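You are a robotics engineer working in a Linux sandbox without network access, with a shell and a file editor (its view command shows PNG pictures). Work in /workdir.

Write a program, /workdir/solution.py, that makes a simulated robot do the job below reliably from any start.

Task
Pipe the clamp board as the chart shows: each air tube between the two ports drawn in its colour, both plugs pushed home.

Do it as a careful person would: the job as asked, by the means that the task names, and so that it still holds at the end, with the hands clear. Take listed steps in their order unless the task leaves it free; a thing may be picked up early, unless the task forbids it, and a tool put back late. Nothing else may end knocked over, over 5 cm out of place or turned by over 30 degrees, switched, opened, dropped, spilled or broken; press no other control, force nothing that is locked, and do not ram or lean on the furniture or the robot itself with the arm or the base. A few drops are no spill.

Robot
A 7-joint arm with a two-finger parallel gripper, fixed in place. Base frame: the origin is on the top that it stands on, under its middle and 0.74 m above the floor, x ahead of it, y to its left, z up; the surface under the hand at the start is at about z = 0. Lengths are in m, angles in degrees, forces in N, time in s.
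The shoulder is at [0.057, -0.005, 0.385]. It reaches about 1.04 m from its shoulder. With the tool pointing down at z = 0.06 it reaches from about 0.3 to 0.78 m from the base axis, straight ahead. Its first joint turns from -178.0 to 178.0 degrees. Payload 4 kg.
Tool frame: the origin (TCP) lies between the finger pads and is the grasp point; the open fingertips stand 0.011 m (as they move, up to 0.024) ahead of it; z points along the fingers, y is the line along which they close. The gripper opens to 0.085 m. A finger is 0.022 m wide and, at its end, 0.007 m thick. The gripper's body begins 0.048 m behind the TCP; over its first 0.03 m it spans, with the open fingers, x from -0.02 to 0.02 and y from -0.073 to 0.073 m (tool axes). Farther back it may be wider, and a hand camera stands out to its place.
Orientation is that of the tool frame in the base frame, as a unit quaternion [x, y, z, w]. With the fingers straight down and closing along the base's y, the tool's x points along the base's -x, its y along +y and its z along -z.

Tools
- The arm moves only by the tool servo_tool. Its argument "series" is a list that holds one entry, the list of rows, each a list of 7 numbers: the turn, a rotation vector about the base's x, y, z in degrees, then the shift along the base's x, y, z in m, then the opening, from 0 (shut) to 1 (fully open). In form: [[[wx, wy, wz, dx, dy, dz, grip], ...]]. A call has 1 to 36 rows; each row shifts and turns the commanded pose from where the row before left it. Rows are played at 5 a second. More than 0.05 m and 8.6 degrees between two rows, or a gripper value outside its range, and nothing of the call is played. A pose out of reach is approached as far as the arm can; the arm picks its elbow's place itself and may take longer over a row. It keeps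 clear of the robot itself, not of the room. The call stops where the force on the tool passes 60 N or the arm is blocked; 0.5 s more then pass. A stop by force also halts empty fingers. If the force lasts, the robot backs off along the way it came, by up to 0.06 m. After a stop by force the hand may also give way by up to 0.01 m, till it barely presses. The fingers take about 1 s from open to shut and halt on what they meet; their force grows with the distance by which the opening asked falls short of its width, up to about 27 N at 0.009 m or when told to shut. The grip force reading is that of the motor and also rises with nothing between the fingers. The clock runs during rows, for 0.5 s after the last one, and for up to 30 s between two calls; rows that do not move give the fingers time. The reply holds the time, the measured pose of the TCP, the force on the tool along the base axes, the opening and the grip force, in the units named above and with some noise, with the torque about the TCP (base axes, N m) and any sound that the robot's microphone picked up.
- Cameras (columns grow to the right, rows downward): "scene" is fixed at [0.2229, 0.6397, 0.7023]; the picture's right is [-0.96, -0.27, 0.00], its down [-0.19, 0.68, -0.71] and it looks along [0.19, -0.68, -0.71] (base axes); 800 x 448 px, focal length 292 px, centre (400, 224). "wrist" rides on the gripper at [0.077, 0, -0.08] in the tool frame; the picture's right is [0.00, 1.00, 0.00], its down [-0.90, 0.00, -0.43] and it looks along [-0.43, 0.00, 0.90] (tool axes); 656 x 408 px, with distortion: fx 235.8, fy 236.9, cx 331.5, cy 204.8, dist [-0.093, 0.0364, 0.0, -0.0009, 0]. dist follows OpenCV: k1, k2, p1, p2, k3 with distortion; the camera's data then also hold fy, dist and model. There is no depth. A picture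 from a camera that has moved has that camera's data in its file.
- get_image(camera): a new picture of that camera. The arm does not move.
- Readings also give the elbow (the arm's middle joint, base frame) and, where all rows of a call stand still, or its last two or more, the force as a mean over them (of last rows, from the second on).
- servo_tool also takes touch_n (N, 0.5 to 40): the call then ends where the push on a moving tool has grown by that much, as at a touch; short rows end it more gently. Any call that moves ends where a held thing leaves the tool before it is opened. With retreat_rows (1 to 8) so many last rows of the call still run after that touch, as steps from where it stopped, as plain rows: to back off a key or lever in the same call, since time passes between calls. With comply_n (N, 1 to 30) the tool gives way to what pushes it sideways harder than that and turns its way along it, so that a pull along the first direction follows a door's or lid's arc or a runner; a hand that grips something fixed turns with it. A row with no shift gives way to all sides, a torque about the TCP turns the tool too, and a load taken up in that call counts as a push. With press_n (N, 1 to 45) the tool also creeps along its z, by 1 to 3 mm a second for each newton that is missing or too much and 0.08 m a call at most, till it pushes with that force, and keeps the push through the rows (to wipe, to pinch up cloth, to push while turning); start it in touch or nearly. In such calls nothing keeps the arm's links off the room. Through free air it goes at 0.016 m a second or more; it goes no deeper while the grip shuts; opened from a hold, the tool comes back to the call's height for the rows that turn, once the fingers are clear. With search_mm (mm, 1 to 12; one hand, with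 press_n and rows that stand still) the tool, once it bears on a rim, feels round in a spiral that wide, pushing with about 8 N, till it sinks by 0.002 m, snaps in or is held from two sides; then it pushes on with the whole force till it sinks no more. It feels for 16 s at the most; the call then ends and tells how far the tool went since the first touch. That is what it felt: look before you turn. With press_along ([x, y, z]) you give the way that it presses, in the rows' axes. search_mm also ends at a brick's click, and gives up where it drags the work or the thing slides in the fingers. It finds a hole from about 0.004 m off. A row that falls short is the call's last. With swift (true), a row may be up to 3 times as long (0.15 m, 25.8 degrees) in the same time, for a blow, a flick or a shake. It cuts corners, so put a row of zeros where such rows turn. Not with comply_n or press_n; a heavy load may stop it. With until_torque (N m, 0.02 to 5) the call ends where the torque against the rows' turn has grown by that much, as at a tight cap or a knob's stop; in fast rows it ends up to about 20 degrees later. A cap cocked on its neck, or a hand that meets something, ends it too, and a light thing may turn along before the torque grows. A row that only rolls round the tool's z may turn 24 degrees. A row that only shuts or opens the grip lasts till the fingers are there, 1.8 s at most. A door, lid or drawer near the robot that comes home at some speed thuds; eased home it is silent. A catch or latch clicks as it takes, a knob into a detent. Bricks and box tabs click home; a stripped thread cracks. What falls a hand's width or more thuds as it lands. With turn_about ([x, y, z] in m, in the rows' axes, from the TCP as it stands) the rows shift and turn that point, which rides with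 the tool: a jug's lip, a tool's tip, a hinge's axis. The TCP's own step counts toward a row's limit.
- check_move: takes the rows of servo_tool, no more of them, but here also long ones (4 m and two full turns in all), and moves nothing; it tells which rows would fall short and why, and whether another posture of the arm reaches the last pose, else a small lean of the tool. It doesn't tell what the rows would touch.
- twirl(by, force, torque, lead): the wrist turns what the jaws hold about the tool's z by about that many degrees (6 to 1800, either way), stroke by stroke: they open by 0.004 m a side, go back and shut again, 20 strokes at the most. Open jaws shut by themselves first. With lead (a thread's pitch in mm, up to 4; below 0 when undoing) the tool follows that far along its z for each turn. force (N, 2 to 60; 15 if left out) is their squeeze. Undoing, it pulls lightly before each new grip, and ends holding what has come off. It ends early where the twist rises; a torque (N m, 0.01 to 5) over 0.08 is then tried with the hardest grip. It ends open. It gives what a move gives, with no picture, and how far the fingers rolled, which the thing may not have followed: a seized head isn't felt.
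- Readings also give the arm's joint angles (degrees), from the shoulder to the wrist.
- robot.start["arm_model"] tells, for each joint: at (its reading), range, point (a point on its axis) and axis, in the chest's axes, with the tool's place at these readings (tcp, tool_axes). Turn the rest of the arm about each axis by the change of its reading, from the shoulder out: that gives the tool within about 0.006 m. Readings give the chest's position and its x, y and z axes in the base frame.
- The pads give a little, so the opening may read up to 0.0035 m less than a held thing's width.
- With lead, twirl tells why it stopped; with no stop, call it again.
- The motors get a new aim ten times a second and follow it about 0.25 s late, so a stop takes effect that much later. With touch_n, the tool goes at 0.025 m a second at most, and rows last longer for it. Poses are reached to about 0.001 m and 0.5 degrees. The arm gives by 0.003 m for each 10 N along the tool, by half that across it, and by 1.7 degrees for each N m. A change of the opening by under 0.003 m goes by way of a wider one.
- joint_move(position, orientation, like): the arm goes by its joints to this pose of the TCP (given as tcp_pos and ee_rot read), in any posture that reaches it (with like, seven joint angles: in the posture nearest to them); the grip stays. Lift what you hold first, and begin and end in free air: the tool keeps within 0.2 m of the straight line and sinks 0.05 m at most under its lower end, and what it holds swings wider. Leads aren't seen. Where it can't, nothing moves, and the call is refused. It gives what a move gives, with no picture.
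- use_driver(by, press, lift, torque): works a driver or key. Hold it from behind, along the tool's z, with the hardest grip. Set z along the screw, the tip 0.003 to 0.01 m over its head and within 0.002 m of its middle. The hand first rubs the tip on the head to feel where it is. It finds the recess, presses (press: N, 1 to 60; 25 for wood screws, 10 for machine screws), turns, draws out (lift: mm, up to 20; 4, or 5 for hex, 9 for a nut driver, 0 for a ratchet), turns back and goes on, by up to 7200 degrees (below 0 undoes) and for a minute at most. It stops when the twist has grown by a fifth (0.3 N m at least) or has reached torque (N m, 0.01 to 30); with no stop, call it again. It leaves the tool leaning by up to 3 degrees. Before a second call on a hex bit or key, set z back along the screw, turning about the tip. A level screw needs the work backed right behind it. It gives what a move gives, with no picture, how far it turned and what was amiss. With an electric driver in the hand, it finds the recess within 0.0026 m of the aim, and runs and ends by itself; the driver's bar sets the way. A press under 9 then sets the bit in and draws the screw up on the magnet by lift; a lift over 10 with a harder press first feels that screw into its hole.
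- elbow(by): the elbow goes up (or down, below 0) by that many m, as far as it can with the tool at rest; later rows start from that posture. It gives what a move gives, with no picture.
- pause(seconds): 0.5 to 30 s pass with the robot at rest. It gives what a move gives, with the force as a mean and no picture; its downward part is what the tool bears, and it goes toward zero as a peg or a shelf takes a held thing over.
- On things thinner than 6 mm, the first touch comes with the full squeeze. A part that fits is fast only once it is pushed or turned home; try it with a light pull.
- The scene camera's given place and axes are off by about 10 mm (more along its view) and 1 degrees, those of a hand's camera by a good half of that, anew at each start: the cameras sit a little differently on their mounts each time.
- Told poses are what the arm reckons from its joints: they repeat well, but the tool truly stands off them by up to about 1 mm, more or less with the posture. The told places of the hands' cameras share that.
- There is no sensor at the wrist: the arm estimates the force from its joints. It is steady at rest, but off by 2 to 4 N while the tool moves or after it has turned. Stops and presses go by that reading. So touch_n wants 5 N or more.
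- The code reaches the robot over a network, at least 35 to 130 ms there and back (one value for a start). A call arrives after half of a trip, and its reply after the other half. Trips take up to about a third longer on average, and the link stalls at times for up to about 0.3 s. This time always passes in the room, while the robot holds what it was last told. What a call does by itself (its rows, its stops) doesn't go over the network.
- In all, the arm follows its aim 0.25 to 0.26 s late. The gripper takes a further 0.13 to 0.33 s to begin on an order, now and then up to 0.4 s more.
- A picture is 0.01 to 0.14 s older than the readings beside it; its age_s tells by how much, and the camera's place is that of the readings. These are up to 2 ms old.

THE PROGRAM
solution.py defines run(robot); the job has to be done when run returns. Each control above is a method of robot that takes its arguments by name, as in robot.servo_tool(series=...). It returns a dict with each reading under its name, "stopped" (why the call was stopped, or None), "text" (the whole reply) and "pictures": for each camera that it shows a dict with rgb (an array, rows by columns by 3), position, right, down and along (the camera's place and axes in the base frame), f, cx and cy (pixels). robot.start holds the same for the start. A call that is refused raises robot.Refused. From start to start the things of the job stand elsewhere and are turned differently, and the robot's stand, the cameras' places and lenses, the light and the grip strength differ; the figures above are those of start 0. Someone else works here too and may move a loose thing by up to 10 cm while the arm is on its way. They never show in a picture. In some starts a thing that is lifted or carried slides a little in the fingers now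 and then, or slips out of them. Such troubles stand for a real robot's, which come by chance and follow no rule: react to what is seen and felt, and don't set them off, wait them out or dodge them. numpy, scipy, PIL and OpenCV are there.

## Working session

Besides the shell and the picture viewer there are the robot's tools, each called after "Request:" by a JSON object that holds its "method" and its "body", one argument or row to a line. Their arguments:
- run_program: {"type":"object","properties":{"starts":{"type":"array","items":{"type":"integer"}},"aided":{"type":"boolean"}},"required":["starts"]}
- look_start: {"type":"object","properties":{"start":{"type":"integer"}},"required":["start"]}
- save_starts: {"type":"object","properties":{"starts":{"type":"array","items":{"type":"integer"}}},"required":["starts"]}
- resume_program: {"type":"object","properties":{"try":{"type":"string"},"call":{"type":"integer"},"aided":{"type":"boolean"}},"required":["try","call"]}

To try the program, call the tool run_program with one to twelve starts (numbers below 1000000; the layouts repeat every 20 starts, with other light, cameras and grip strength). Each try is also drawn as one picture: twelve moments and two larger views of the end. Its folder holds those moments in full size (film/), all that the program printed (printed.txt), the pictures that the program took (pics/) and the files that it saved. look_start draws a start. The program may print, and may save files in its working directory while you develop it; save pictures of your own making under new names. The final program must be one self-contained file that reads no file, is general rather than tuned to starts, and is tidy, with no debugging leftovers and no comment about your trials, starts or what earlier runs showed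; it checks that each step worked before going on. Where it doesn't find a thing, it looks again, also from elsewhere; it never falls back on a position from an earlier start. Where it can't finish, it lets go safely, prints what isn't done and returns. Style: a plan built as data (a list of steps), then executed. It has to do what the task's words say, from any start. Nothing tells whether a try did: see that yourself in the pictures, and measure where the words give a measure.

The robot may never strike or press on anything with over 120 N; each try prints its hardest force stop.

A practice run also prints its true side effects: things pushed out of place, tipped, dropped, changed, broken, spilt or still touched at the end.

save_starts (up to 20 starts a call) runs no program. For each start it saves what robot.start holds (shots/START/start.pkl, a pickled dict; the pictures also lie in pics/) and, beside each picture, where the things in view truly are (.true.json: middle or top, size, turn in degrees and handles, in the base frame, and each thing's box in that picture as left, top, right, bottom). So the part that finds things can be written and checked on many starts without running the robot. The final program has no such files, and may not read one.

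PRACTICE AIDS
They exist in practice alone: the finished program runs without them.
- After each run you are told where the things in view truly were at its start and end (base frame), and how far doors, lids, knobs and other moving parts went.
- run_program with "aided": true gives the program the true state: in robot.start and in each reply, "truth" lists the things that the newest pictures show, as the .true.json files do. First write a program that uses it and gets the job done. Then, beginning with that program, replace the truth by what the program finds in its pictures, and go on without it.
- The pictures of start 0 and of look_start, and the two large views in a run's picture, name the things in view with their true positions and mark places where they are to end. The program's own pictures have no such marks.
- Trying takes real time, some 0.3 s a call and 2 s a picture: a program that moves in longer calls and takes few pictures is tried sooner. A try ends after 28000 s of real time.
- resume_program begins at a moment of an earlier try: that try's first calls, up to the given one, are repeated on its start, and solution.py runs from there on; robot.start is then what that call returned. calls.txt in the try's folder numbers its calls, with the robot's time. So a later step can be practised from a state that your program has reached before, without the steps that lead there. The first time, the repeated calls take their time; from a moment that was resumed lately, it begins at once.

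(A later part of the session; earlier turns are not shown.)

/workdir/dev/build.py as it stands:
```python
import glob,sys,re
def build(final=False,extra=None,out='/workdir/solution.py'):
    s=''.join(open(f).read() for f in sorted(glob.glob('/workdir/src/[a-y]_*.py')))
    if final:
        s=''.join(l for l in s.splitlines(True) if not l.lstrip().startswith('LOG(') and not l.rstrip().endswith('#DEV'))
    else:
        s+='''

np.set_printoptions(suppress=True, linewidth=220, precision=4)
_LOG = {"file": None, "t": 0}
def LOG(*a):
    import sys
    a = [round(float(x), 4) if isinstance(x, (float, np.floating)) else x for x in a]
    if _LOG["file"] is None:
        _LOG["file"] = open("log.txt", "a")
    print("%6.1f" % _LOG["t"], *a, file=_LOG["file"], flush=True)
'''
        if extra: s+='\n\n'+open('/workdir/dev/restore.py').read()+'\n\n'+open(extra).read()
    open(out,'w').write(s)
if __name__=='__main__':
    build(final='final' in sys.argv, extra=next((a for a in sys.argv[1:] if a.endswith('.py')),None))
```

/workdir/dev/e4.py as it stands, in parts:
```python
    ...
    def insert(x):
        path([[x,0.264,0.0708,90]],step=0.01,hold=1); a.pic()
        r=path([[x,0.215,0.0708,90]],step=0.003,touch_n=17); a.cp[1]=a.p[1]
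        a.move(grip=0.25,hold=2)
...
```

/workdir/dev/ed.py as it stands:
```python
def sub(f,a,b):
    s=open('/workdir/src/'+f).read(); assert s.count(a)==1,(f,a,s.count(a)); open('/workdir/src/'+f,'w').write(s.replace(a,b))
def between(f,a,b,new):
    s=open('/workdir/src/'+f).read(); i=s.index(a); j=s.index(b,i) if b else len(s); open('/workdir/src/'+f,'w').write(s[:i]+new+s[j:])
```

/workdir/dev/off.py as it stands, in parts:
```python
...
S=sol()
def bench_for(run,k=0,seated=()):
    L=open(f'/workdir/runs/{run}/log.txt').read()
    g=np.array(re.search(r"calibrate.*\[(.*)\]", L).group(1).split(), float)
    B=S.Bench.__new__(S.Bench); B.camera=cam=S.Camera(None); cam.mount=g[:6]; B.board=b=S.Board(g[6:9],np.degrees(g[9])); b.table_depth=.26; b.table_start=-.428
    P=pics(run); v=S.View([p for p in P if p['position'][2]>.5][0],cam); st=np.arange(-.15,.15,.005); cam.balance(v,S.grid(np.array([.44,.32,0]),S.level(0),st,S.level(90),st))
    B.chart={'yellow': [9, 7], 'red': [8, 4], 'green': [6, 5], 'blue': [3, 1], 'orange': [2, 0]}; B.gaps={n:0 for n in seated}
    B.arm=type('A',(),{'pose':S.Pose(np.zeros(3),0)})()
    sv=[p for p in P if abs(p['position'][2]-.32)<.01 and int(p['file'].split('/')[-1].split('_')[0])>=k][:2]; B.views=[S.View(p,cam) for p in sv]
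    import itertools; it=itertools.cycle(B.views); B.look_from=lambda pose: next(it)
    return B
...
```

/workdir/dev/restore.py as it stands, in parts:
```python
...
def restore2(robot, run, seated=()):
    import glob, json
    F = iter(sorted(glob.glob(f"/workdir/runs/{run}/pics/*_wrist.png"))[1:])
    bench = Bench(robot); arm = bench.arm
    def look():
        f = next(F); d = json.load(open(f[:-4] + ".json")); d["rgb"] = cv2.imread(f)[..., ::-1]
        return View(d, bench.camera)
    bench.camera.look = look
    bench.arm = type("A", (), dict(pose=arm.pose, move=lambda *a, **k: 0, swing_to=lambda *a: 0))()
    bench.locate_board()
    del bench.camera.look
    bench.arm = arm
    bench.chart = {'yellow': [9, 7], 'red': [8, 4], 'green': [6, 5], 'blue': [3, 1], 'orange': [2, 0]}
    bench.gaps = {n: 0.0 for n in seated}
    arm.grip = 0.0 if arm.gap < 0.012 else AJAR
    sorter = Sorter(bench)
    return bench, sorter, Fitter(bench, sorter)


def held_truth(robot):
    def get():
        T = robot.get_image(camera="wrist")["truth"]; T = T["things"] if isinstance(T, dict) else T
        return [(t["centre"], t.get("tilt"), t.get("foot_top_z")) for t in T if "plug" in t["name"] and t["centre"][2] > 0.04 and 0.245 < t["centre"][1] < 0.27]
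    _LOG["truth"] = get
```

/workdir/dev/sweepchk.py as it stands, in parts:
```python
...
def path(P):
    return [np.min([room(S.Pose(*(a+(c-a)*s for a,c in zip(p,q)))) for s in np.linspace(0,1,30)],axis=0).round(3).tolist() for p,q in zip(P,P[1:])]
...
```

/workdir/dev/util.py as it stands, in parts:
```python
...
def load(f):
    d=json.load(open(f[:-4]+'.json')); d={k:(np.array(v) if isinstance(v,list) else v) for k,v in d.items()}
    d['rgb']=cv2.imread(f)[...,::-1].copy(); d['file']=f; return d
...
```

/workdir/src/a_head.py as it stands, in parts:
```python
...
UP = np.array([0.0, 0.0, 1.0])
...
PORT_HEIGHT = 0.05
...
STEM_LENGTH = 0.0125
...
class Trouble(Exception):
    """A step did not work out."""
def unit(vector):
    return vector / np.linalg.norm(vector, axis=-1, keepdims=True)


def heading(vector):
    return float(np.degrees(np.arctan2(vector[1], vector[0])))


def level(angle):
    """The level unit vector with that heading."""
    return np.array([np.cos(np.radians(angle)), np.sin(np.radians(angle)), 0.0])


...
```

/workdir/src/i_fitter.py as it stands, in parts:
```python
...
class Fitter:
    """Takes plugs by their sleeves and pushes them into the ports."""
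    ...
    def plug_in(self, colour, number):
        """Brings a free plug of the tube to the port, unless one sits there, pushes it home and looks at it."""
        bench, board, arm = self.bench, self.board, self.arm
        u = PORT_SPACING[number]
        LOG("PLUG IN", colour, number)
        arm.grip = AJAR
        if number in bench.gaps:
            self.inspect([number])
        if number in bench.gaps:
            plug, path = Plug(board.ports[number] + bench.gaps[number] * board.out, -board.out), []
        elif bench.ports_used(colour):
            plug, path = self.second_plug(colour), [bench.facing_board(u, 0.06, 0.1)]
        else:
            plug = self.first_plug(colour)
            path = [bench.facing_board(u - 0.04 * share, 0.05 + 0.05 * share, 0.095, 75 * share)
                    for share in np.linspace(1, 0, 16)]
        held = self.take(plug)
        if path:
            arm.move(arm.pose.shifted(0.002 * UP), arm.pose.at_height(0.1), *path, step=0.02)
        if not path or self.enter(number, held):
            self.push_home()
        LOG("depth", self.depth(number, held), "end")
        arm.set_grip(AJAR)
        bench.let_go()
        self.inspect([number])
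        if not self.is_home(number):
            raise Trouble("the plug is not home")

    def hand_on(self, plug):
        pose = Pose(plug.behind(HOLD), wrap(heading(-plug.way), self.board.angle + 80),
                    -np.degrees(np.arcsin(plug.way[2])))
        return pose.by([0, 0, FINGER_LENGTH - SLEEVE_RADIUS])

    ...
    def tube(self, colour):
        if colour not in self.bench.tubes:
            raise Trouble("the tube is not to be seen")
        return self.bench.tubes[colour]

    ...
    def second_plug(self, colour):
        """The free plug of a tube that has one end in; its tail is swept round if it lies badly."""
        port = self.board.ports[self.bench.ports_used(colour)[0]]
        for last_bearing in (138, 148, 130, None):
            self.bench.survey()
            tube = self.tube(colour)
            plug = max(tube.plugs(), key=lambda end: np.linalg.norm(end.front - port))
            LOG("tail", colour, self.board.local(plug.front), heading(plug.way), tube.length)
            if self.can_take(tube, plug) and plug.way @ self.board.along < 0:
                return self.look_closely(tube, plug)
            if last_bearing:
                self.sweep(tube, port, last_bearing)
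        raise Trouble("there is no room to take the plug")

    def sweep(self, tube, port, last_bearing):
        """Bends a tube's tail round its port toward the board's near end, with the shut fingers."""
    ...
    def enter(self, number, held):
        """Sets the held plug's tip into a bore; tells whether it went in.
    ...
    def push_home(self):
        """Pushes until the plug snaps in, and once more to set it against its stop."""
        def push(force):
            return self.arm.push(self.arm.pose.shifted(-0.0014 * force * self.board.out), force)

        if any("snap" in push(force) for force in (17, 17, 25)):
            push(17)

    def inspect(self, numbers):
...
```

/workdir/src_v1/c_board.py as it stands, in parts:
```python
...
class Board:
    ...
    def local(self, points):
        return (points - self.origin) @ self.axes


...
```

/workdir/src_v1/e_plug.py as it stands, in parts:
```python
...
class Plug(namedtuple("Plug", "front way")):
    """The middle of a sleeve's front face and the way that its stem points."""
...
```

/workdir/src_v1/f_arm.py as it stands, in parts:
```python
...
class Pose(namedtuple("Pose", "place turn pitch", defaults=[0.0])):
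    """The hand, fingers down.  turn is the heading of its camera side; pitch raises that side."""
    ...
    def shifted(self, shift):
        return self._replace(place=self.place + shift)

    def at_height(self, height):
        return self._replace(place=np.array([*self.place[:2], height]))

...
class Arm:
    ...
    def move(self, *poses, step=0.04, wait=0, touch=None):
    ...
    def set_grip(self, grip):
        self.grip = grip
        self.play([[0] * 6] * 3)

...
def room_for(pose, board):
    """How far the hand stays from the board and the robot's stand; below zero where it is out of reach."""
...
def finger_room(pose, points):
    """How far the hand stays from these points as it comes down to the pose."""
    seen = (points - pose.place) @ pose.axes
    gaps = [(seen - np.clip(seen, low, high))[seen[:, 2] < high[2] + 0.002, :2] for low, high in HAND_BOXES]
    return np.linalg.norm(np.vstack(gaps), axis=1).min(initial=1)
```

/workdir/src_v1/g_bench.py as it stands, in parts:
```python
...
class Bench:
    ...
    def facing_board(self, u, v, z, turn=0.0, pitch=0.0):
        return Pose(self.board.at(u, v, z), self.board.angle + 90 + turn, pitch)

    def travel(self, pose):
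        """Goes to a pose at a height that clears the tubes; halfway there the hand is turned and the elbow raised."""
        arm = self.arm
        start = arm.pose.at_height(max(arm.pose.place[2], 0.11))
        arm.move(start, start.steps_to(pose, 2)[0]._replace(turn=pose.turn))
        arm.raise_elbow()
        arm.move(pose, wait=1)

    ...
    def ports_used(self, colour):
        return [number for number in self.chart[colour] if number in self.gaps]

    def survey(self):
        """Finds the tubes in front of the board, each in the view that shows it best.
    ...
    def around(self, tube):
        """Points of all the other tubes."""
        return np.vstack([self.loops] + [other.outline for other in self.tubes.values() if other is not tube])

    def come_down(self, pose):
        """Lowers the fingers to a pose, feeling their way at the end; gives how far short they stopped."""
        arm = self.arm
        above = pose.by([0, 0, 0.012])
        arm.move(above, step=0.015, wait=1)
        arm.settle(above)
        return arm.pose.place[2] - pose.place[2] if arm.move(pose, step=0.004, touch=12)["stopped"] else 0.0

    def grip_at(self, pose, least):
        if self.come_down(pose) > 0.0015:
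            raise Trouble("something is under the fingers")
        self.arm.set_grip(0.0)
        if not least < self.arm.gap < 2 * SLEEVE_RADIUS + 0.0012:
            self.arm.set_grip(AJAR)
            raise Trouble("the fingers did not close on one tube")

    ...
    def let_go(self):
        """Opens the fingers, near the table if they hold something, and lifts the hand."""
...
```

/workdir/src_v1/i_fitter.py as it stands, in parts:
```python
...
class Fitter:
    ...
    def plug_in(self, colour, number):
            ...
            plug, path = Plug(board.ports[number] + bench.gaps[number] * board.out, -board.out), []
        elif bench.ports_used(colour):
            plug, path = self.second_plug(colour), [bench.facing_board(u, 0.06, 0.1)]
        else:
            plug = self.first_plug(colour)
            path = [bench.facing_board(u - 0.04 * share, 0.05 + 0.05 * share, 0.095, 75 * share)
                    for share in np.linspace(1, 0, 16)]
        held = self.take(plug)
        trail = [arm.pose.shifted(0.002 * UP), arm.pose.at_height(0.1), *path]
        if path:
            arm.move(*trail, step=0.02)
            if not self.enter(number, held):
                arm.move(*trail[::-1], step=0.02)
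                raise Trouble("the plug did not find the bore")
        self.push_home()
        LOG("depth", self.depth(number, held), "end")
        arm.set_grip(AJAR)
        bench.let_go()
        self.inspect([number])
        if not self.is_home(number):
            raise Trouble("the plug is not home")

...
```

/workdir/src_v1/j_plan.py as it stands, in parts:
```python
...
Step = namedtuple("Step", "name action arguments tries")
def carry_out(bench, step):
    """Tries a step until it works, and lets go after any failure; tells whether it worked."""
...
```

Request:
{"method": "resume_program", "body": {
  "try": "055_start408",
  "call": 463,
  "aided": true
}}

```text
start 408: the program ran to its end; ended at 729 s after 1 calls; force stops 0; side effects: clamp green tube b is still touched; picture: runs/056_start408/film.png
truly, at the start (base frame, m): green air tube middle [0.721, 0.443, 0.004]; green tube plug middle [0.534, 0.441, 0.005], turned 87.0 degrees; red air tube middle [0.215, 0.428, 0.004]; red tube plug middle [0.401, 0.417, 0.005], turned -90.0 degrees; red tube plug middle [0.028, 0.446, 0.005], turned 79.0 degrees; orange air tube middle [0.766, 0.367, 0.004]; orange tube plug middle [0.58, 0.393, 0.005], turned 78.0 degrees; yellow air tube middle [0.347, 0.297, 0.004]; yellow tube plug middle [0.529, 0.34, 0.005], turned -72.0 degrees; yellow tube plug middle [0.163, 0.263, 0.005], turned 97.0 degrees; blue air tube middle [0.779, 0.264, 0.004]; blue tube plug middle [0.965, 0.241, 0.005], turned -94.0 degrees; blue tube plug middle [0.595, 0.294, 0.005], turned 79.0 degrees
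truly, at the end (base frame, m): green air tube middle [0.565, 0.344, 0.036]; green tube plug middle [0.59, 0.238, 0.05], turned 180.0 degrees; green tube plug middle [0.53, 0.257, 0.053], turned -166.0 degrees; red air tube middle [0.59, 0.324, 0.035]; red tube plug middle [0.69, 0.238, 0.05], turned -125.0 degrees; red tube plug middle [0.49, 0.238, 0.05], turned 178.0 degrees; orange air tube middle [0.096, 0.302, 0.004]; orange tube plug middle [0.283, 0.291, 0.005], turned -97.0 degrees; orange tube plug middle [-0.091, 0.309, 0.005], turned 91.0 degrees; yellow air tube middle [0.68, 0.334, 0.034]; yellow tube plug middle [0.73, 0.238, 0.05], turned 1.0 degrees; yellow tube plug middle [0.63, 0.238, 0.05], turned 0.0 degrees; blue air tube middle [0.148, 0.341, 0.004]; blue tube plug middle [0.335, 0.342, 0.005], turned 93.0 degrees; blue tube plug middle [-0.039, 0.341, 0.005], turned -94.0 degrees
tcp None None None [20.4, 56.6, -15.9, 86.0, 20.9, 40.4, 44.5] [0.5294, 0.2665, 0.0698]
{'name': 'green tube plug', 'centre': [0.59, 0.238, 0.05], 'size': [0.01, 0.01, 0.044], 'yaw': 180.0, 'tilt': 90, 'foot_top_z': [0.043, 0.057]}
{'name': 'green tube plug', 'centre': [0.53, 0.257, 0.053], 'size': [0.01, 0.01, 0.044], 'yaw': -166.0, 'tilt': 115, 'foot_top_z': [0.038, 0.069]}
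{'name': 'red tube plug', 'centre': [0.69, 0.238, 0.05], 'size': [0.01, 0.01, 0.044], 'yaw': -125.0, 'tilt': 91, 'foot_top_z': [0.045, 0.055]}
{'name': 'red tube plug', 'centre': [0.49, 0.238, 0.05], 'size': [0.01, 0.01, 0.044], 'yaw': 178.0, 'tilt': 90, 'foot_top_z': [0.044, 0.056]}
{'name': 'yellow tube plug', 'centre': [0.73, 0.238, 0.05], 'size': [0.01, 0.01, 0.044], 'yaw': 1.0, 'tilt': 90, 'foot_top_z': [0.044, 0.056]}
{'name': 'yellow tube plug', 'centre': [0.63, 0.238, 0.05], 'size': [0.01, 0.01, 0.044], 'yaw': 0.0, 'tilt': 90, 'foot_top_z': [0.043, 0.057]}
```

```bash
cd /workdir && cp final_v2.py solution.py; python3 - <<'E'
import glob,cv2,numpy as np
k=lambda f:int(f.split('/')[-1].split('_')[0])
fs=[sorted(glob.glob(f'runs/{r}_*/pics/*wrist.png'),key=k)[i] for r,i in (('056',-1),('041',-1),('042',-1),('054',-2))]
cv2.imwrite('v/h.png',np.hstack([cv2.resize(cv2.imread(f)[170:335,290:365],None,fx=5,fy=5,interpolation=cv2.INTER_CUBIC) for f in fs]))
E
```

```text
(no output)
```

View /workdir/v/h.png

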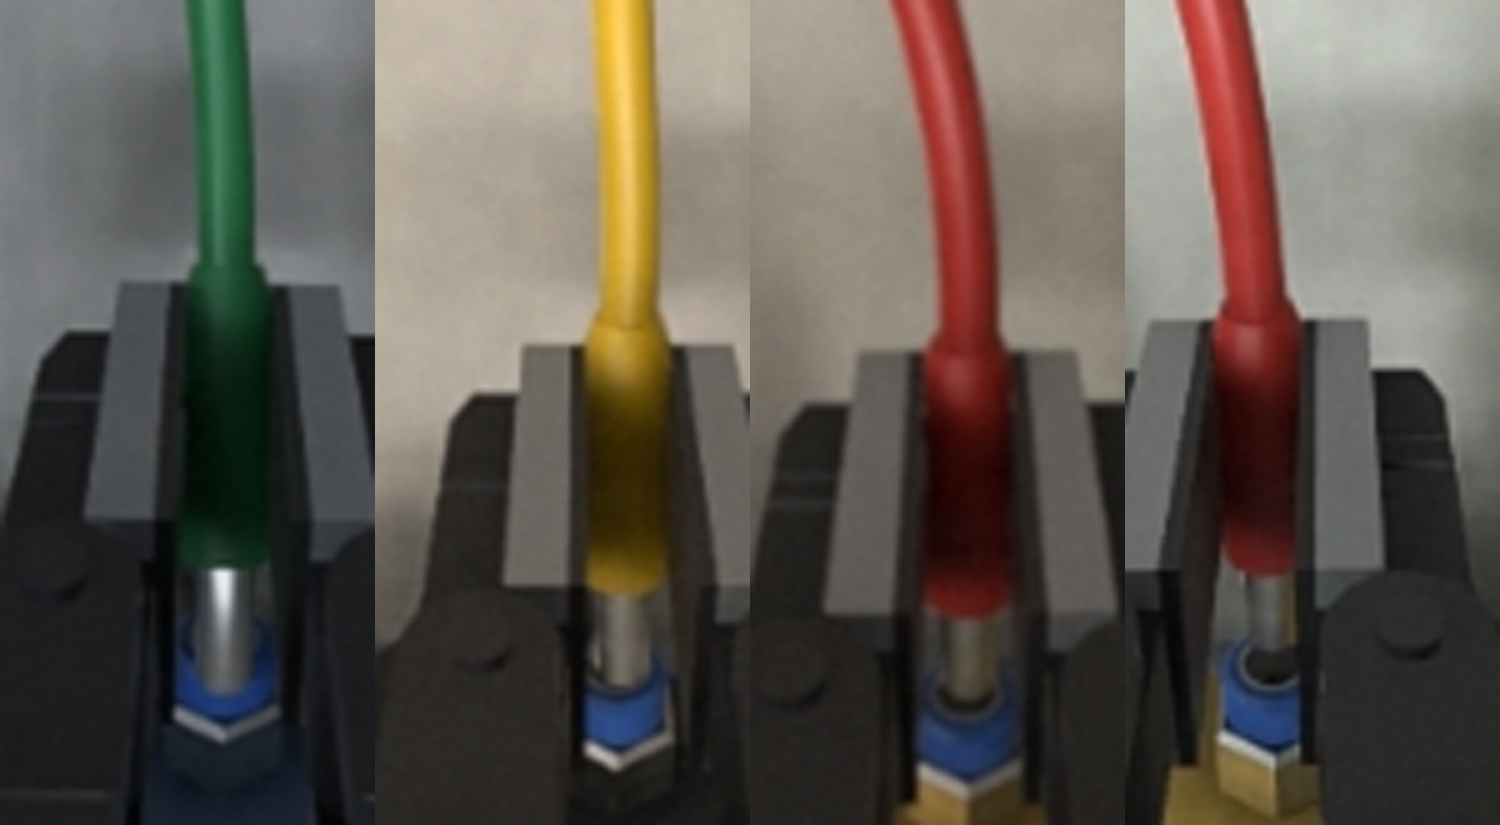

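```bash
cd /workdir && cp -r src src_v2 && python3 - <<'E'
import sys; sys.path.insert(0,'dev')
from ed import *
sub('i_fitter.py','''        if path:
            arm.move(arm.pose.shifted(0.002 * UP), arm.pose.at_height(0.1), *path, step=0.02)
        if not path or self.enter(number, held):
            self.push_home()
''','''        trail = [arm.pose.shifted(0.002 * UP), arm.pose.at_height(0.1), *path]
        if path:
            arm.move(*trail, step=0.02)
        latched = (not path or self.enter(number, held)) and self.push_home()
        if path and not latched and bench.ports_used(colour):
            self.take_back(trail)
''')
sub('i_fitter.py','''against its stop."""''','''against its stop; tells whether it snapped."""''')
sub('i_fitter.py','''        if any("snap" in push(force) for force in (17, 17, 25)):
            push(17)
''','''        snapped = any("snap" in push(force) for force in (17, 17, 25))
        if snapped:
            push(17)
        return snapped

    def take_back(self, trail):
        """Lays a tube's second plug back on the table, unless a light pull shows that it sits in its bore."""
        arm = self.arm
        LOG("take back")
        if not arm.move(arm.pose.shifted(0.03 * self.board.out), step=0.003, touch=8)["stopped"]:
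            arm.move(*trail[:0:-1], step=0.02)
            raise Trouble("the plug did not find the bore")
''')
sub('i_fitter.py','''its tail is swept round if it lies badly."""''','''its tail is lifted or swept round if it lies badly."""''')
sub('i_fitter.py','''            if last_bearing:
                self.sweep(tube, port, last_bearing)
        raise Trouble("there is no room to take the plug")
''','''            if last_bearing and self.board.local(plug.front)[1] < 0.06 and plug.way @ self.board.out < -0.5:
                self.unhook(tube, port)
            elif last_bearing:
                self.sweep(tube, port, last_bearing)
        raise Trouble("there is no room to take the plug")

    def unhook(self, tube, port):
        """Takes a tail whose plug is caught at the ports, and lays it toward the board's near end."""
        bench, eye = self.bench, tube.view.pose()[0]
        line = tube.points + (eye - tube.points) * PORT_HEIGHT / eye[2] - 0.025 * UP
        line = max(line, line[::-1], key=lambda points: np.linalg.norm(points[0] - port))
        poses = [self.hand_on(Plug(front, unit(front - rear))) for front, rear in zip(line[:35], line[8:])]
        rooms = [min(room_for(pose, self.board), finger_room(pose, bench.around(tube)), 0.012) for pose in poses]
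        if max(rooms) < 0.004:
            raise Trouble("there is no room to take the tube's tail")
        pose = poses[np.argmax(rooms)]
        LOG("unhook", np.argmax(rooms), max(rooms), pose)
        bench.travel(pose.at_height(0.14))
        bench.grip_at(pose, 0.002)
        self.arm.move(pose.shifted(0.03 * self.board.out).at_height(0.12),
                      bench.facing_board(self.board.local(port)[0] - 0.15, 0.15, 0.12, -90), step=0.01, touch=12)
        bench.let_go()
''')
E
cat > dev/x33.py <<'E'
def run(robot):
    held_truth(robot)
    p = robot.start["tcp_pos"]
    bench, sorter, fitter = restore2(robot, "055_start408", [9, 7, 8, 4, 6]); board, arm = bench.board, bench.arm
    if p[2] < 0.1:
        tip = board.ports[5] + 0.006 * board.out
        way = np.array([-1., 0, 0])
        held = Plug(((tip - arm.pose.place) @ Pose(0, board.angle + 90).axes) * [1, 0, 1] - STEM_LENGTH * way, way)
        import json
        d = json.load(open(PICK)); c = np.array(d["position"]); turn = heading(-np.array(d["down"]))
        first = Pose(c - 0.077 * level(turn), turn).at_height(0.026); print(first)
        trail = [first, first.at_height(0.1), bench.facing_board(0.27, 0.06, 0.1)]
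        def go():
            if not (fitter.enter(5, held) and fitter.push_home()): fitter.take_back(trail)
        carry_out(bench, Step("first", go, (), 1))
    carry_out(bench, Step("green", fitter.plug_in, ("green", 5), 3)); print(bench.gaps)
import glob
PICK = [f for f in sorted(glob.glob("/workdir/runs/055_start408/pics/[45]??_wrist.json")) if int(f.split("/")[-1][:3]) < 527][-1]
E
sed -i 's|F = iter(sorted(glob.glob(f"/workdir/runs/{run}/pics/\*_wrist.png"))\[1:\])|F = iter(sorted(glob.glob(f"/workdir/runs/{run}/pics/0??_wrist.png"))[1:])|' dev/restore.py
python3 dev/build.py dev/x33.py
```

```text
(no output)
```

Request:
{"method": "resume_program", "body": {
  "try": "055_start408",
  "call": 463,
  "aided": true
}}

```text
start 408: the program ran to its end; ended at 804 s after 47 calls; force stops 0; side effects: none; picture: runs/057_start408/film.png
truly, at the start (base frame, m): green air tube middle [0.721, 0.443, 0.004]; green tube plug middle [0.534, 0.441, 0.005], turned 87.0 degrees; red air tube middle [0.215, 0.428, 0.004]; red tube plug middle [0.401, 0.417, 0.005], turned -90.0 degrees; red tube plug middle [0.028, 0.446, 0.005], turned 79.0 degrees; orange air tube middle [0.766, 0.367, 0.004]; orange tube plug middle [0.58, 0.393, 0.005], turned 78.0 degrees; yellow air tube middle [0.347, 0.297, 0.004]; yellow tube plug middle [0.529, 0.34, 0.005], turned -72.0 degrees; yellow tube plug middle [0.163, 0.263, 0.005], turned 97.0 degrees; blue air tube middle [0.779, 0.264, 0.004]; blue tube plug middle [0.965, 0.241, 0.005], turned -94.0 degrees; blue tube plug middle [0.595, 0.294, 0.005], turned 79.0 degrees
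truly, at the end (base frame, m): green air tube middle [0.559, 0.338, 0.046]; green tube plug middle [0.59, 0.238, 0.05], turned 180.0 degrees; green tube plug middle [0.53, 0.238, 0.05], turned 180.0 degrees; red air tube middle [0.59, 0.326, 0.042]; red tube plug middle [0.69, 0.238, 0.05], turned -128.0 degrees; red tube plug middle [0.49, 0.238, 0.05], turned 178.0 degrees; orange air tube middle [0.096, 0.302, 0.004]; orange tube plug middle [0.283, 0.291, 0.005], turned -97.0 degrees; orange tube plug middle [-0.091, 0.309, 0.005], turned 91.0 degrees; yellow air tube middle [0.68, 0.335, 0.038]; yellow tube plug middle [0.73, 0.238, 0.05], turned 1.0 degrees; yellow tube plug middle [0.63, 0.238, 0.05], turned 0.0 degrees; blue air tube middle [0.148, 0.341, 0.004]; blue tube plug middle [0.335, 0.342, 0.005], turned 93.0 degrees; blue tube plug middle [-0.039, 0.341, 0.005], turned -94.0 degrees
Pose(place=array([0.3402, 0.4396, 0.026 ]), turn=-9.626157308736165, pitch=0.0)
first: the plug did not find the bore.
{9: 0.0, 7: 0.0, 8: 0.0, 4: 0.0, 6: 0.0, 5: np.float64(-0.001431294735659778)}
```

Request:
{"method": "resume_program", "body": {
  "try": "055_start408",
  "call": 474,
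  "aided": true
}}

```text
start 408: the program ran to its end; ended at 774 s after 25 calls; force stops 0; side effects: none; picture: runs/058_start408/film.png
truly, at the start (base frame, m): green air tube middle [0.721, 0.443, 0.004]; green tube plug middle [0.534, 0.441, 0.005], turned 87.0 degrees; red air tube middle [0.215, 0.428, 0.004]; red tube plug middle [0.401, 0.417, 0.005], turned -90.0 degrees; red tube plug middle [0.028, 0.446, 0.005], turned 79.0 degrees; orange air tube middle [0.766, 0.367, 0.004]; orange tube plug middle [0.58, 0.393, 0.005], turned 78.0 degrees; yellow air tube middle [0.347, 0.297, 0.004]; yellow tube plug middle [0.529, 0.34, 0.005], turned -72.0 degrees; yellow tube plug middle [0.163, 0.263, 0.005], turned 97.0 degrees; blue air tube middle [0.779, 0.264, 0.004]; blue tube plug middle [0.965, 0.241, 0.005], turned -94.0 degrees; blue tube plug middle [0.595, 0.294, 0.005], turned 79.0 degrees
truly, at the end (base frame, m): green air tube middle [0.545, 0.337, 0.052]; green tube plug middle [0.59, 0.238, 0.05], turned 179.0 degrees; green tube plug middle [0.499, 0.24, 0.034], turned 170.0 degrees; red air tube middle [0.589, 0.326, 0.042]; red tube plug middle [0.69, 0.238, 0.05], turned -126.0 degrees; red tube plug middle [0.49, 0.238, 0.05], turned 178.0 degrees; orange air tube middle [0.096, 0.302, 0.004]; orange tube plug middle [0.283, 0.291, 0.005], turned -97.0 degrees; orange tube plug middle [-0.091, 0.309, 0.005], turned 91.0 degrees; yellow air tube middle [0.68, 0.335, 0.039]; yellow tube plug middle [0.73, 0.238, 0.05], turned 1.0 degrees; yellow tube plug middle [0.63, 0.238, 0.05], turned 0.0 degrees; blue air tube middle [0.148, 0.341, 0.004]; blue tube plug middle [0.335, 0.342, 0.005], turned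 93.0 degrees; blue tube plug middle [-0.039, 0.341, 0.005], turned -94.0 degrees
green: there is no room to take the tube's tail.
green: there is no room to take the tube's tail.
green: there is no room to take the tube's tail.
{9: 0.0, 7: 0.0, 8: 0.0, 4: 0.0, 6: 0.0}
```

```bash
cd /workdir; cp final_v2.py solution.py; for d in runs/05[78]_*; do echo == $d; sed 's/stopped in row \([0-9]*\): the force on the tool changed by as much as was asked; the commanded pos*/STOP\1/; s/elbow.*//' $d/log.txt | grep "TRUE\|depth\|snap\|search\|inspect\|TROUBLE\|tail\|unhook\|take back" | cut -c1-130 ; done
```

```text
== runs/057_start408
 731.1 TRUE 0.0004 [([0.529, 0.257, 0.053], 115, [0.038, 0.068])]
 734.1 depth 0.0078 drop 0.0004
 740.7 take back
 747.4 TROUBLE first the plug did not find the bore
 766.2 tail green [0.0831 0.2146 0.004 ] 173.7058 0.4
 788.7 TRUE 0.0004 [([0.53, 0.257, 0.05], 90, [0.043, 0.056])]
 791.7 depth 0.0042 drop 0.0004
 794.2       at [0.5296 0.2462 0.0705] 90.1 1.0 F [0.9, 1.0, -0.7] gap 0.01 STOP8 snap {'touch_n': 17} 
 796.1 depth 0.0136 end
 803.4 inspect green 5 [-0.0003 -0.0014 -0.    ] 0.0
== runs/058_start408
 754.9 tail green [0.2776 0.0311 0.004 ] -98.8613 0.384
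 754.9 TROUBLE green there is no room to take the tube's tail
 763.9 tail green [0.2772 0.0309 0.004 ] -99.2539 0.384
 763.9 TROUBLE green there is no room to take the tube's tail
 772.7 tail green [0.2777 0.0311 0.004 ] -98.7495 0.384
 772.7 TROUBLE green there is no room to take the tube's tail
```

```bash
cd /workdir; cat > dev/u1.py <<'E'
from off import *
B=bench_for('058_start408',527,[9,7,8,4,6]); B.survey(); b=B.board; F=S.Fitter(B,None); tube=B.tubes['green']; port=b.ports[6]
eye=tube.view.pose()[0]; print(eye)
line = tube.points + (eye - tube.points) * S.PORT_HEIGHT / eye[2] - 0.025 * S.UP
line = max(line, line[::-1], key=lambda points: np.linalg.norm(points[0] - port))
for i in range(0,50,4):
    pose=F.hand_on(S.Plug(line[i],S.unit(line[i]-line[i+8])))
    print(i,b.local(pose.place),round(pose.turn),round(S.room_for(pose,b),4),round(S.finger_room(pose,B.around(tube)),4))
E
cd dev && python3 u1.py
```

```text
Traceback (most recent call last):
  File "/workdir/dev/u1.py", line 2, in <module>
    B=bench_for('058_start408',527,[9,7,8,4,6]); B.survey(); b=B.board; F=S.Fitter(B,None); tube=B.tubes['green']; port=b.ports[6]
  File "/workdir/dev/off.py", line 9, in bench_for
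    P=pics(run); v=S.View([p for p in P if p['position'][2]>.5][0],cam); st=np.arange(-.15,.15,.005); cam.balance(v,S.grid(np.array([.44,.32,0]),S.level(0),st,S.level(90),st))
                          ~~~~~~~~~~~~~~~~~~~~~~~~~~~~~~~~~~~~~^^^
IndexError: list index out of range
```

```bash
cd /workdir/dev; sed -i "s|def bench_for(run,k=0,seated=()):|def bench_for(run,k=0,seated=(),log=None):|; s|runs/{run}/log.txt|runs/{log or run}/log.txt|" off.py; sed -i "s|bench_for('058_start408',527,\[9,7,8,4,6\])|bench_for('055_start408',527,[9,7,8,4,6],'058_start408')|" u1.py; sed -i "s|P=pics(run); v=|P=sorted(pics(run),key=lambda p:int(p['file'].split('/')[-1].split('_')[0])); v=|" off.py; python3 u1.py
```

```text
[0.2477 0.3996 0.3212]
0 [0.2351 0.0698 0.047 ] 81 0.0438 0.0
4 [0.2372 0.0831 0.047 ] 81 0.0571 0.0
8 [0.2389 0.0965 0.047 ] 83 0.0686 0.0
12 [0.2409 0.1099 0.047 ] 83 0.0784 0.0
16 [0.244 0.123 0.047] 77 0.086 0.0
20 [0.248  0.1357 0.047 ] 70 0.0922 0.0
24 [0.2541 0.1477 0.047 ] 63 0.099 0.0
28 [0.2624 0.1581 0.047 ] 51 0.1032 0.0
32 [0.2731 0.1654 0.047 ] 33 0.1013 0.0037
36 [0.2854 0.1682 0.047 ] 10 0.1019 0.0028
40 [0.2977 0.1664 0.047 ] -12 0.0998 0.0
44 [0.3089 0.1605 0.047 ] -31 0.0901 0.0
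48 [0.3179 0.1512 0.047 ] -49 0.0704 0.0
```

```bash
cd /workdir && python3 - <<'E'
import sys; sys.path.insert(0,'dev')
from ed import *
between('i_fitter.py','    def unhook','    def sweep','''    def unhook(self, tube, port):
        """Shuts the fingers round the bend of a tail whose plug is caught at the ports, and unbends it."""
        bench, board, arm = self.bench, self.board, self.arm
        eye, bend = tube.view.pose()[0], tube.points[np.argmax(tube.points @ board.out)]
        pose = Pose(bend + (eye - bend) * PORT_HEIGHT / eye[2], board.angle)
        LOG("unhook", pose)
        if np.linalg.norm((bench.around(tube) - pose.place)[:, :2], axis=1).min(initial=1) < 0.015:
            raise Trouble("there is no room to take the tube's tail")
        bench.travel(pose.at_height(0.15))
        bench.come_down(pose)
        arm.set_grip(0.0)
        aside = bench.facing_board(board.local(port)[0] - 0.08, 0.15, 0.12, -55)
        arm.move(aside, aside.at_height(PORT_HEIGHT), step=0.008, touch=12)
        bench.let_go()

''')
E
python3 dev/build.py dev/x33.py
```

```text
(no output)
```

Request:
{"method": "resume_program", "body": {
  "try": "055_start408",
  "call": 474,
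  "aided": true
}}

```text
start 408: the program ran to its end; ended at 820 s after 42 calls; force stops 0; side effects: clamp green tube is still touched; picture: runs/059_start408/film.png
truly, at the start (base frame, m): green air tube middle [0.721, 0.443, 0.004]; green tube plug middle [0.534, 0.441, 0.005], turned 87.0 degrees; red air tube middle [0.215, 0.428, 0.004]; red tube plug middle [0.401, 0.417, 0.005], turned -90.0 degrees; red tube plug middle [0.028, 0.446, 0.005], turned 79.0 degrees; orange air tube middle [0.766, 0.367, 0.004]; orange tube plug middle [0.58, 0.393, 0.005], turned 78.0 degrees; yellow air tube middle [0.347, 0.297, 0.004]; yellow tube plug middle [0.529, 0.34, 0.005], turned -72.0 degrees; yellow tube plug middle [0.163, 0.263, 0.005], turned 97.0 degrees; blue air tube middle [0.779, 0.264, 0.004]; blue tube plug middle [0.965, 0.241, 0.005], turned -94.0 degrees; blue tube plug middle [0.595, 0.294, 0.005], turned 79.0 degrees
truly, at the end (base frame, m): green air tube middle [0.595, 0.295, 0.131]; green tube plug middle [0.591, 0.243, 0.054], turned -177.0 degrees; green tube plug middle [0.556, 0.235, 0.054], turned 178.0 degrees; red air tube middle [0.59, 0.326, 0.043]; red tube plug middle [0.69, 0.238, 0.05], turned -131.0 degrees; red tube plug middle [0.49, 0.238, 0.05], turned 178.0 degrees; orange air tube middle [0.096, 0.302, 0.004]; orange tube plug middle [0.283, 0.291, 0.005], turned -97.0 degrees; orange tube plug middle [-0.091, 0.309, 0.005], turned 91.0 degrees; yellow air tube middle [0.68, 0.335, 0.039]; yellow tube plug middle [0.73, 0.238, 0.05], turned 1.0 degrees; yellow tube plug middle [0.63, 0.238, 0.05], turned 0.0 degrees; blue air tube middle [0.148, 0.341, 0.004]; blue tube plug middle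 [0.335, 0.342, 0.005], turned 93.0 degrees; blue tube plug middle [-0.039, 0.341, 0.005], turned -94.0 degrees
green: a move stopped: stopped in row 4: the arm was blocked; the commanded pose is now the measured one.
green: a move stopped: stopped in row 2: the arm was blocked; the commanded pose is now the measured one.
green: a move stopped: stopped in row 4: the arm was blocked; the commanded pose is now the measured one.
{9: 0.0, 7: 0.0, 8: 0.0, 4: 0.0, 6: 0.0}
```

```bash
cd /workdir; cp final_v2.py solution.py; sed 's/stopped in row \([0-9]*\): the force on the tool changed by as much as was asked; the commanded pos*/STOP\1/; s/elbow.*//' runs/059_*/log.txt > /tmp/l; grep -A14 -m1 unhook /tmp/l | cut -c1-130;  grep "TRUE\|depth\|snap\|search\|inspect\|TROUBLE\|tail\|unhook\|take back" /tmp/l | cut -c1-130
```

```text
 754.0 unhook Pose(place=array([0.5459, 0.4007, 0.0544]), turn=np.float64(0.07324302319378743), pitch=0.0)
 757.7       at [0.3976 0.3651 0.1958] 0.2 -0.3 F [-3.4, -0.7, -1.0] gap 0.0224    
 759.4       at [0.5461 0.4003 0.15  ] -0.1 0.3 F [-1.6, 0.9, -1.4] gap 0.0224    
 761.4       at [0.5462 0.4008 0.0662] -0.1 -0.2 F [-1.8, 0.4, -0.6] gap 0.0224    
 762.6       at [0.5456 0.4012 0.0548] 0.3 0.2 F [-1.2, -1.9, -1.0] gap 0.0224   {'touch_n': 12} 
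 764.5       at [0.5456 0.4012 0.0548] 0.3 0.2 F [-0.3, -1.8, -1.2] gap 0.0044    
 771.1       at [0.5086 0.38   0.0493] 34.9 -0.2 F [1.0, 0.0, 1.4] gap 0.0044   {'touch_n': 12} 
 772.7       at [0.5086 0.38   0.0494] 34.9 -0.1 F [1.0, 0.0, 1.4] gap 0.0224    
 774.1       at [0.5101 0.3772 0.1201] 34.7 -0.2 F [2.7, -4.4, -4.0] gap 0.0228    
 776.5       at [0.5608 0.3445 0.1663] 89.2 -1.6 F [0.6, -10.4, -12.9] gap 0.0224    
 778.5       at [0.5985 0.3256 0.1706] 90.3 -2.6 F [2.4, -0.2, -1.5] gap 0.0224 stopped in row 4: the arm was blocked; the command
 778.5 TROUBLE green a move stopped: stopped in row 4: the arm was blocked; the commanded pose is now the measured one
 779.5       at [0.5985 0.3252 0.1701] 90.5 -2.6 F [-0.9, -2.2, -5.2] gap 0.0224    
 779.5 PLUG IN green 5
 781.0       at [0.599  0.3196 0.1764] 89.7 -3.2 F [0.2, -2.3, -2.0] gap 0.0224 stopped in row 2: the arm was blocked; the command
 754.0 tail green [0.2775 0.0308 0.004 ] -99.1699 0.384
 754.0 unhook Pose(place=array([0.5459, 0.4007, 0.0544]), turn=np.float64(0.07324302319378743), pitch=0.0)
 778.5 TROUBLE green a move stopped: stopped in row 4: the arm was blocked; the commanded pose is now the measured one
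 781.0 TROUBLE green a move stopped: stopped in row 2: the arm was blocked; the commanded pose is now the measured one
 789.1 tail green [ 0.2285 -0.011   0.004 ] -122.0015 0.436
 789.1 unhook Pose(place=array([0.5569, 0.4046, 0.0544]), turn=np.float64(0.07324302319378743), pitch=0.0)
 818.9 TROUBLE green a move stopped: stopped in row 4: the arm was blocked; the commanded pose is now the measured one
```

```bash
cd /workdir && python3 - <<'E'
import sys; sys.path.insert(0,'dev')
from ed import *
between('i_fitter.py','    def unhook','    def sweep','')
sub('i_fitter.py','''its tail is lifted or swept round if it lies badly."""''','''its tail is swept round if it lies badly."""''')
sub('i_fitter.py','''            if last_bearing and self.board.local(plug.front)[1] < 0.06 and plug.way @ self.board.out < -0.5:
                self.unhook(tube, port)
            elif last_bearing:
''','''            if last_bearing:
''')
E
python3 dev/build.py final && cp solution.py final_v3.py && python3 -m py_compile solution.py && grep -c "LOG\|DEV" solution.py; awk 'length>120' solution.py; diff final_v2.py solution.py
```

```text
0
1026a1027
>         trail = [arm.pose.shifted(0.002 * UP), arm.pose.at_height(0.1), *path]
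1028,1030c1029,1032
<             arm.move(arm.pose.shifted(0.002 * UP), arm.pose.at_height(0.1), *path, step=0.02)
<         if not path or self.enter(number, held):
<             self.push_home()
---
>             arm.move(*trail, step=0.02)
>         latched = (not path or self.enter(number, held)) and self.push_home()
>         if path and not latched and bench.ports_used(colour):
>             self.take_back(trail)
1142c1144
<         """Pushes until the plug snaps in, and once more to set it against its stop."""
---
>         """Pushes until the plug snaps in, and once more to set it against its stop; tells whether it snapped."""
1146c1148,1149
<         if any("snap" in push(force) for force in (17, 17, 25)):
---
>         snapped = any("snap" in push(force) for force in (17, 17, 25))
>         if snapped:
1147a1151,1158
>         return snapped
> 
>     def take_back(self, trail):
>         """Lays a tube's second plug back on the table, unless a light pull shows that it sits in its bore."""
>         arm = self.arm
>         if not arm.move(arm.pose.shifted(0.03 * self.board.out), step=0.003, touch=8)["stopped"]:
>             arm.move(*trail[:0:-1], step=0.02)
>             raise Trouble("the plug did not find the bore")
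```

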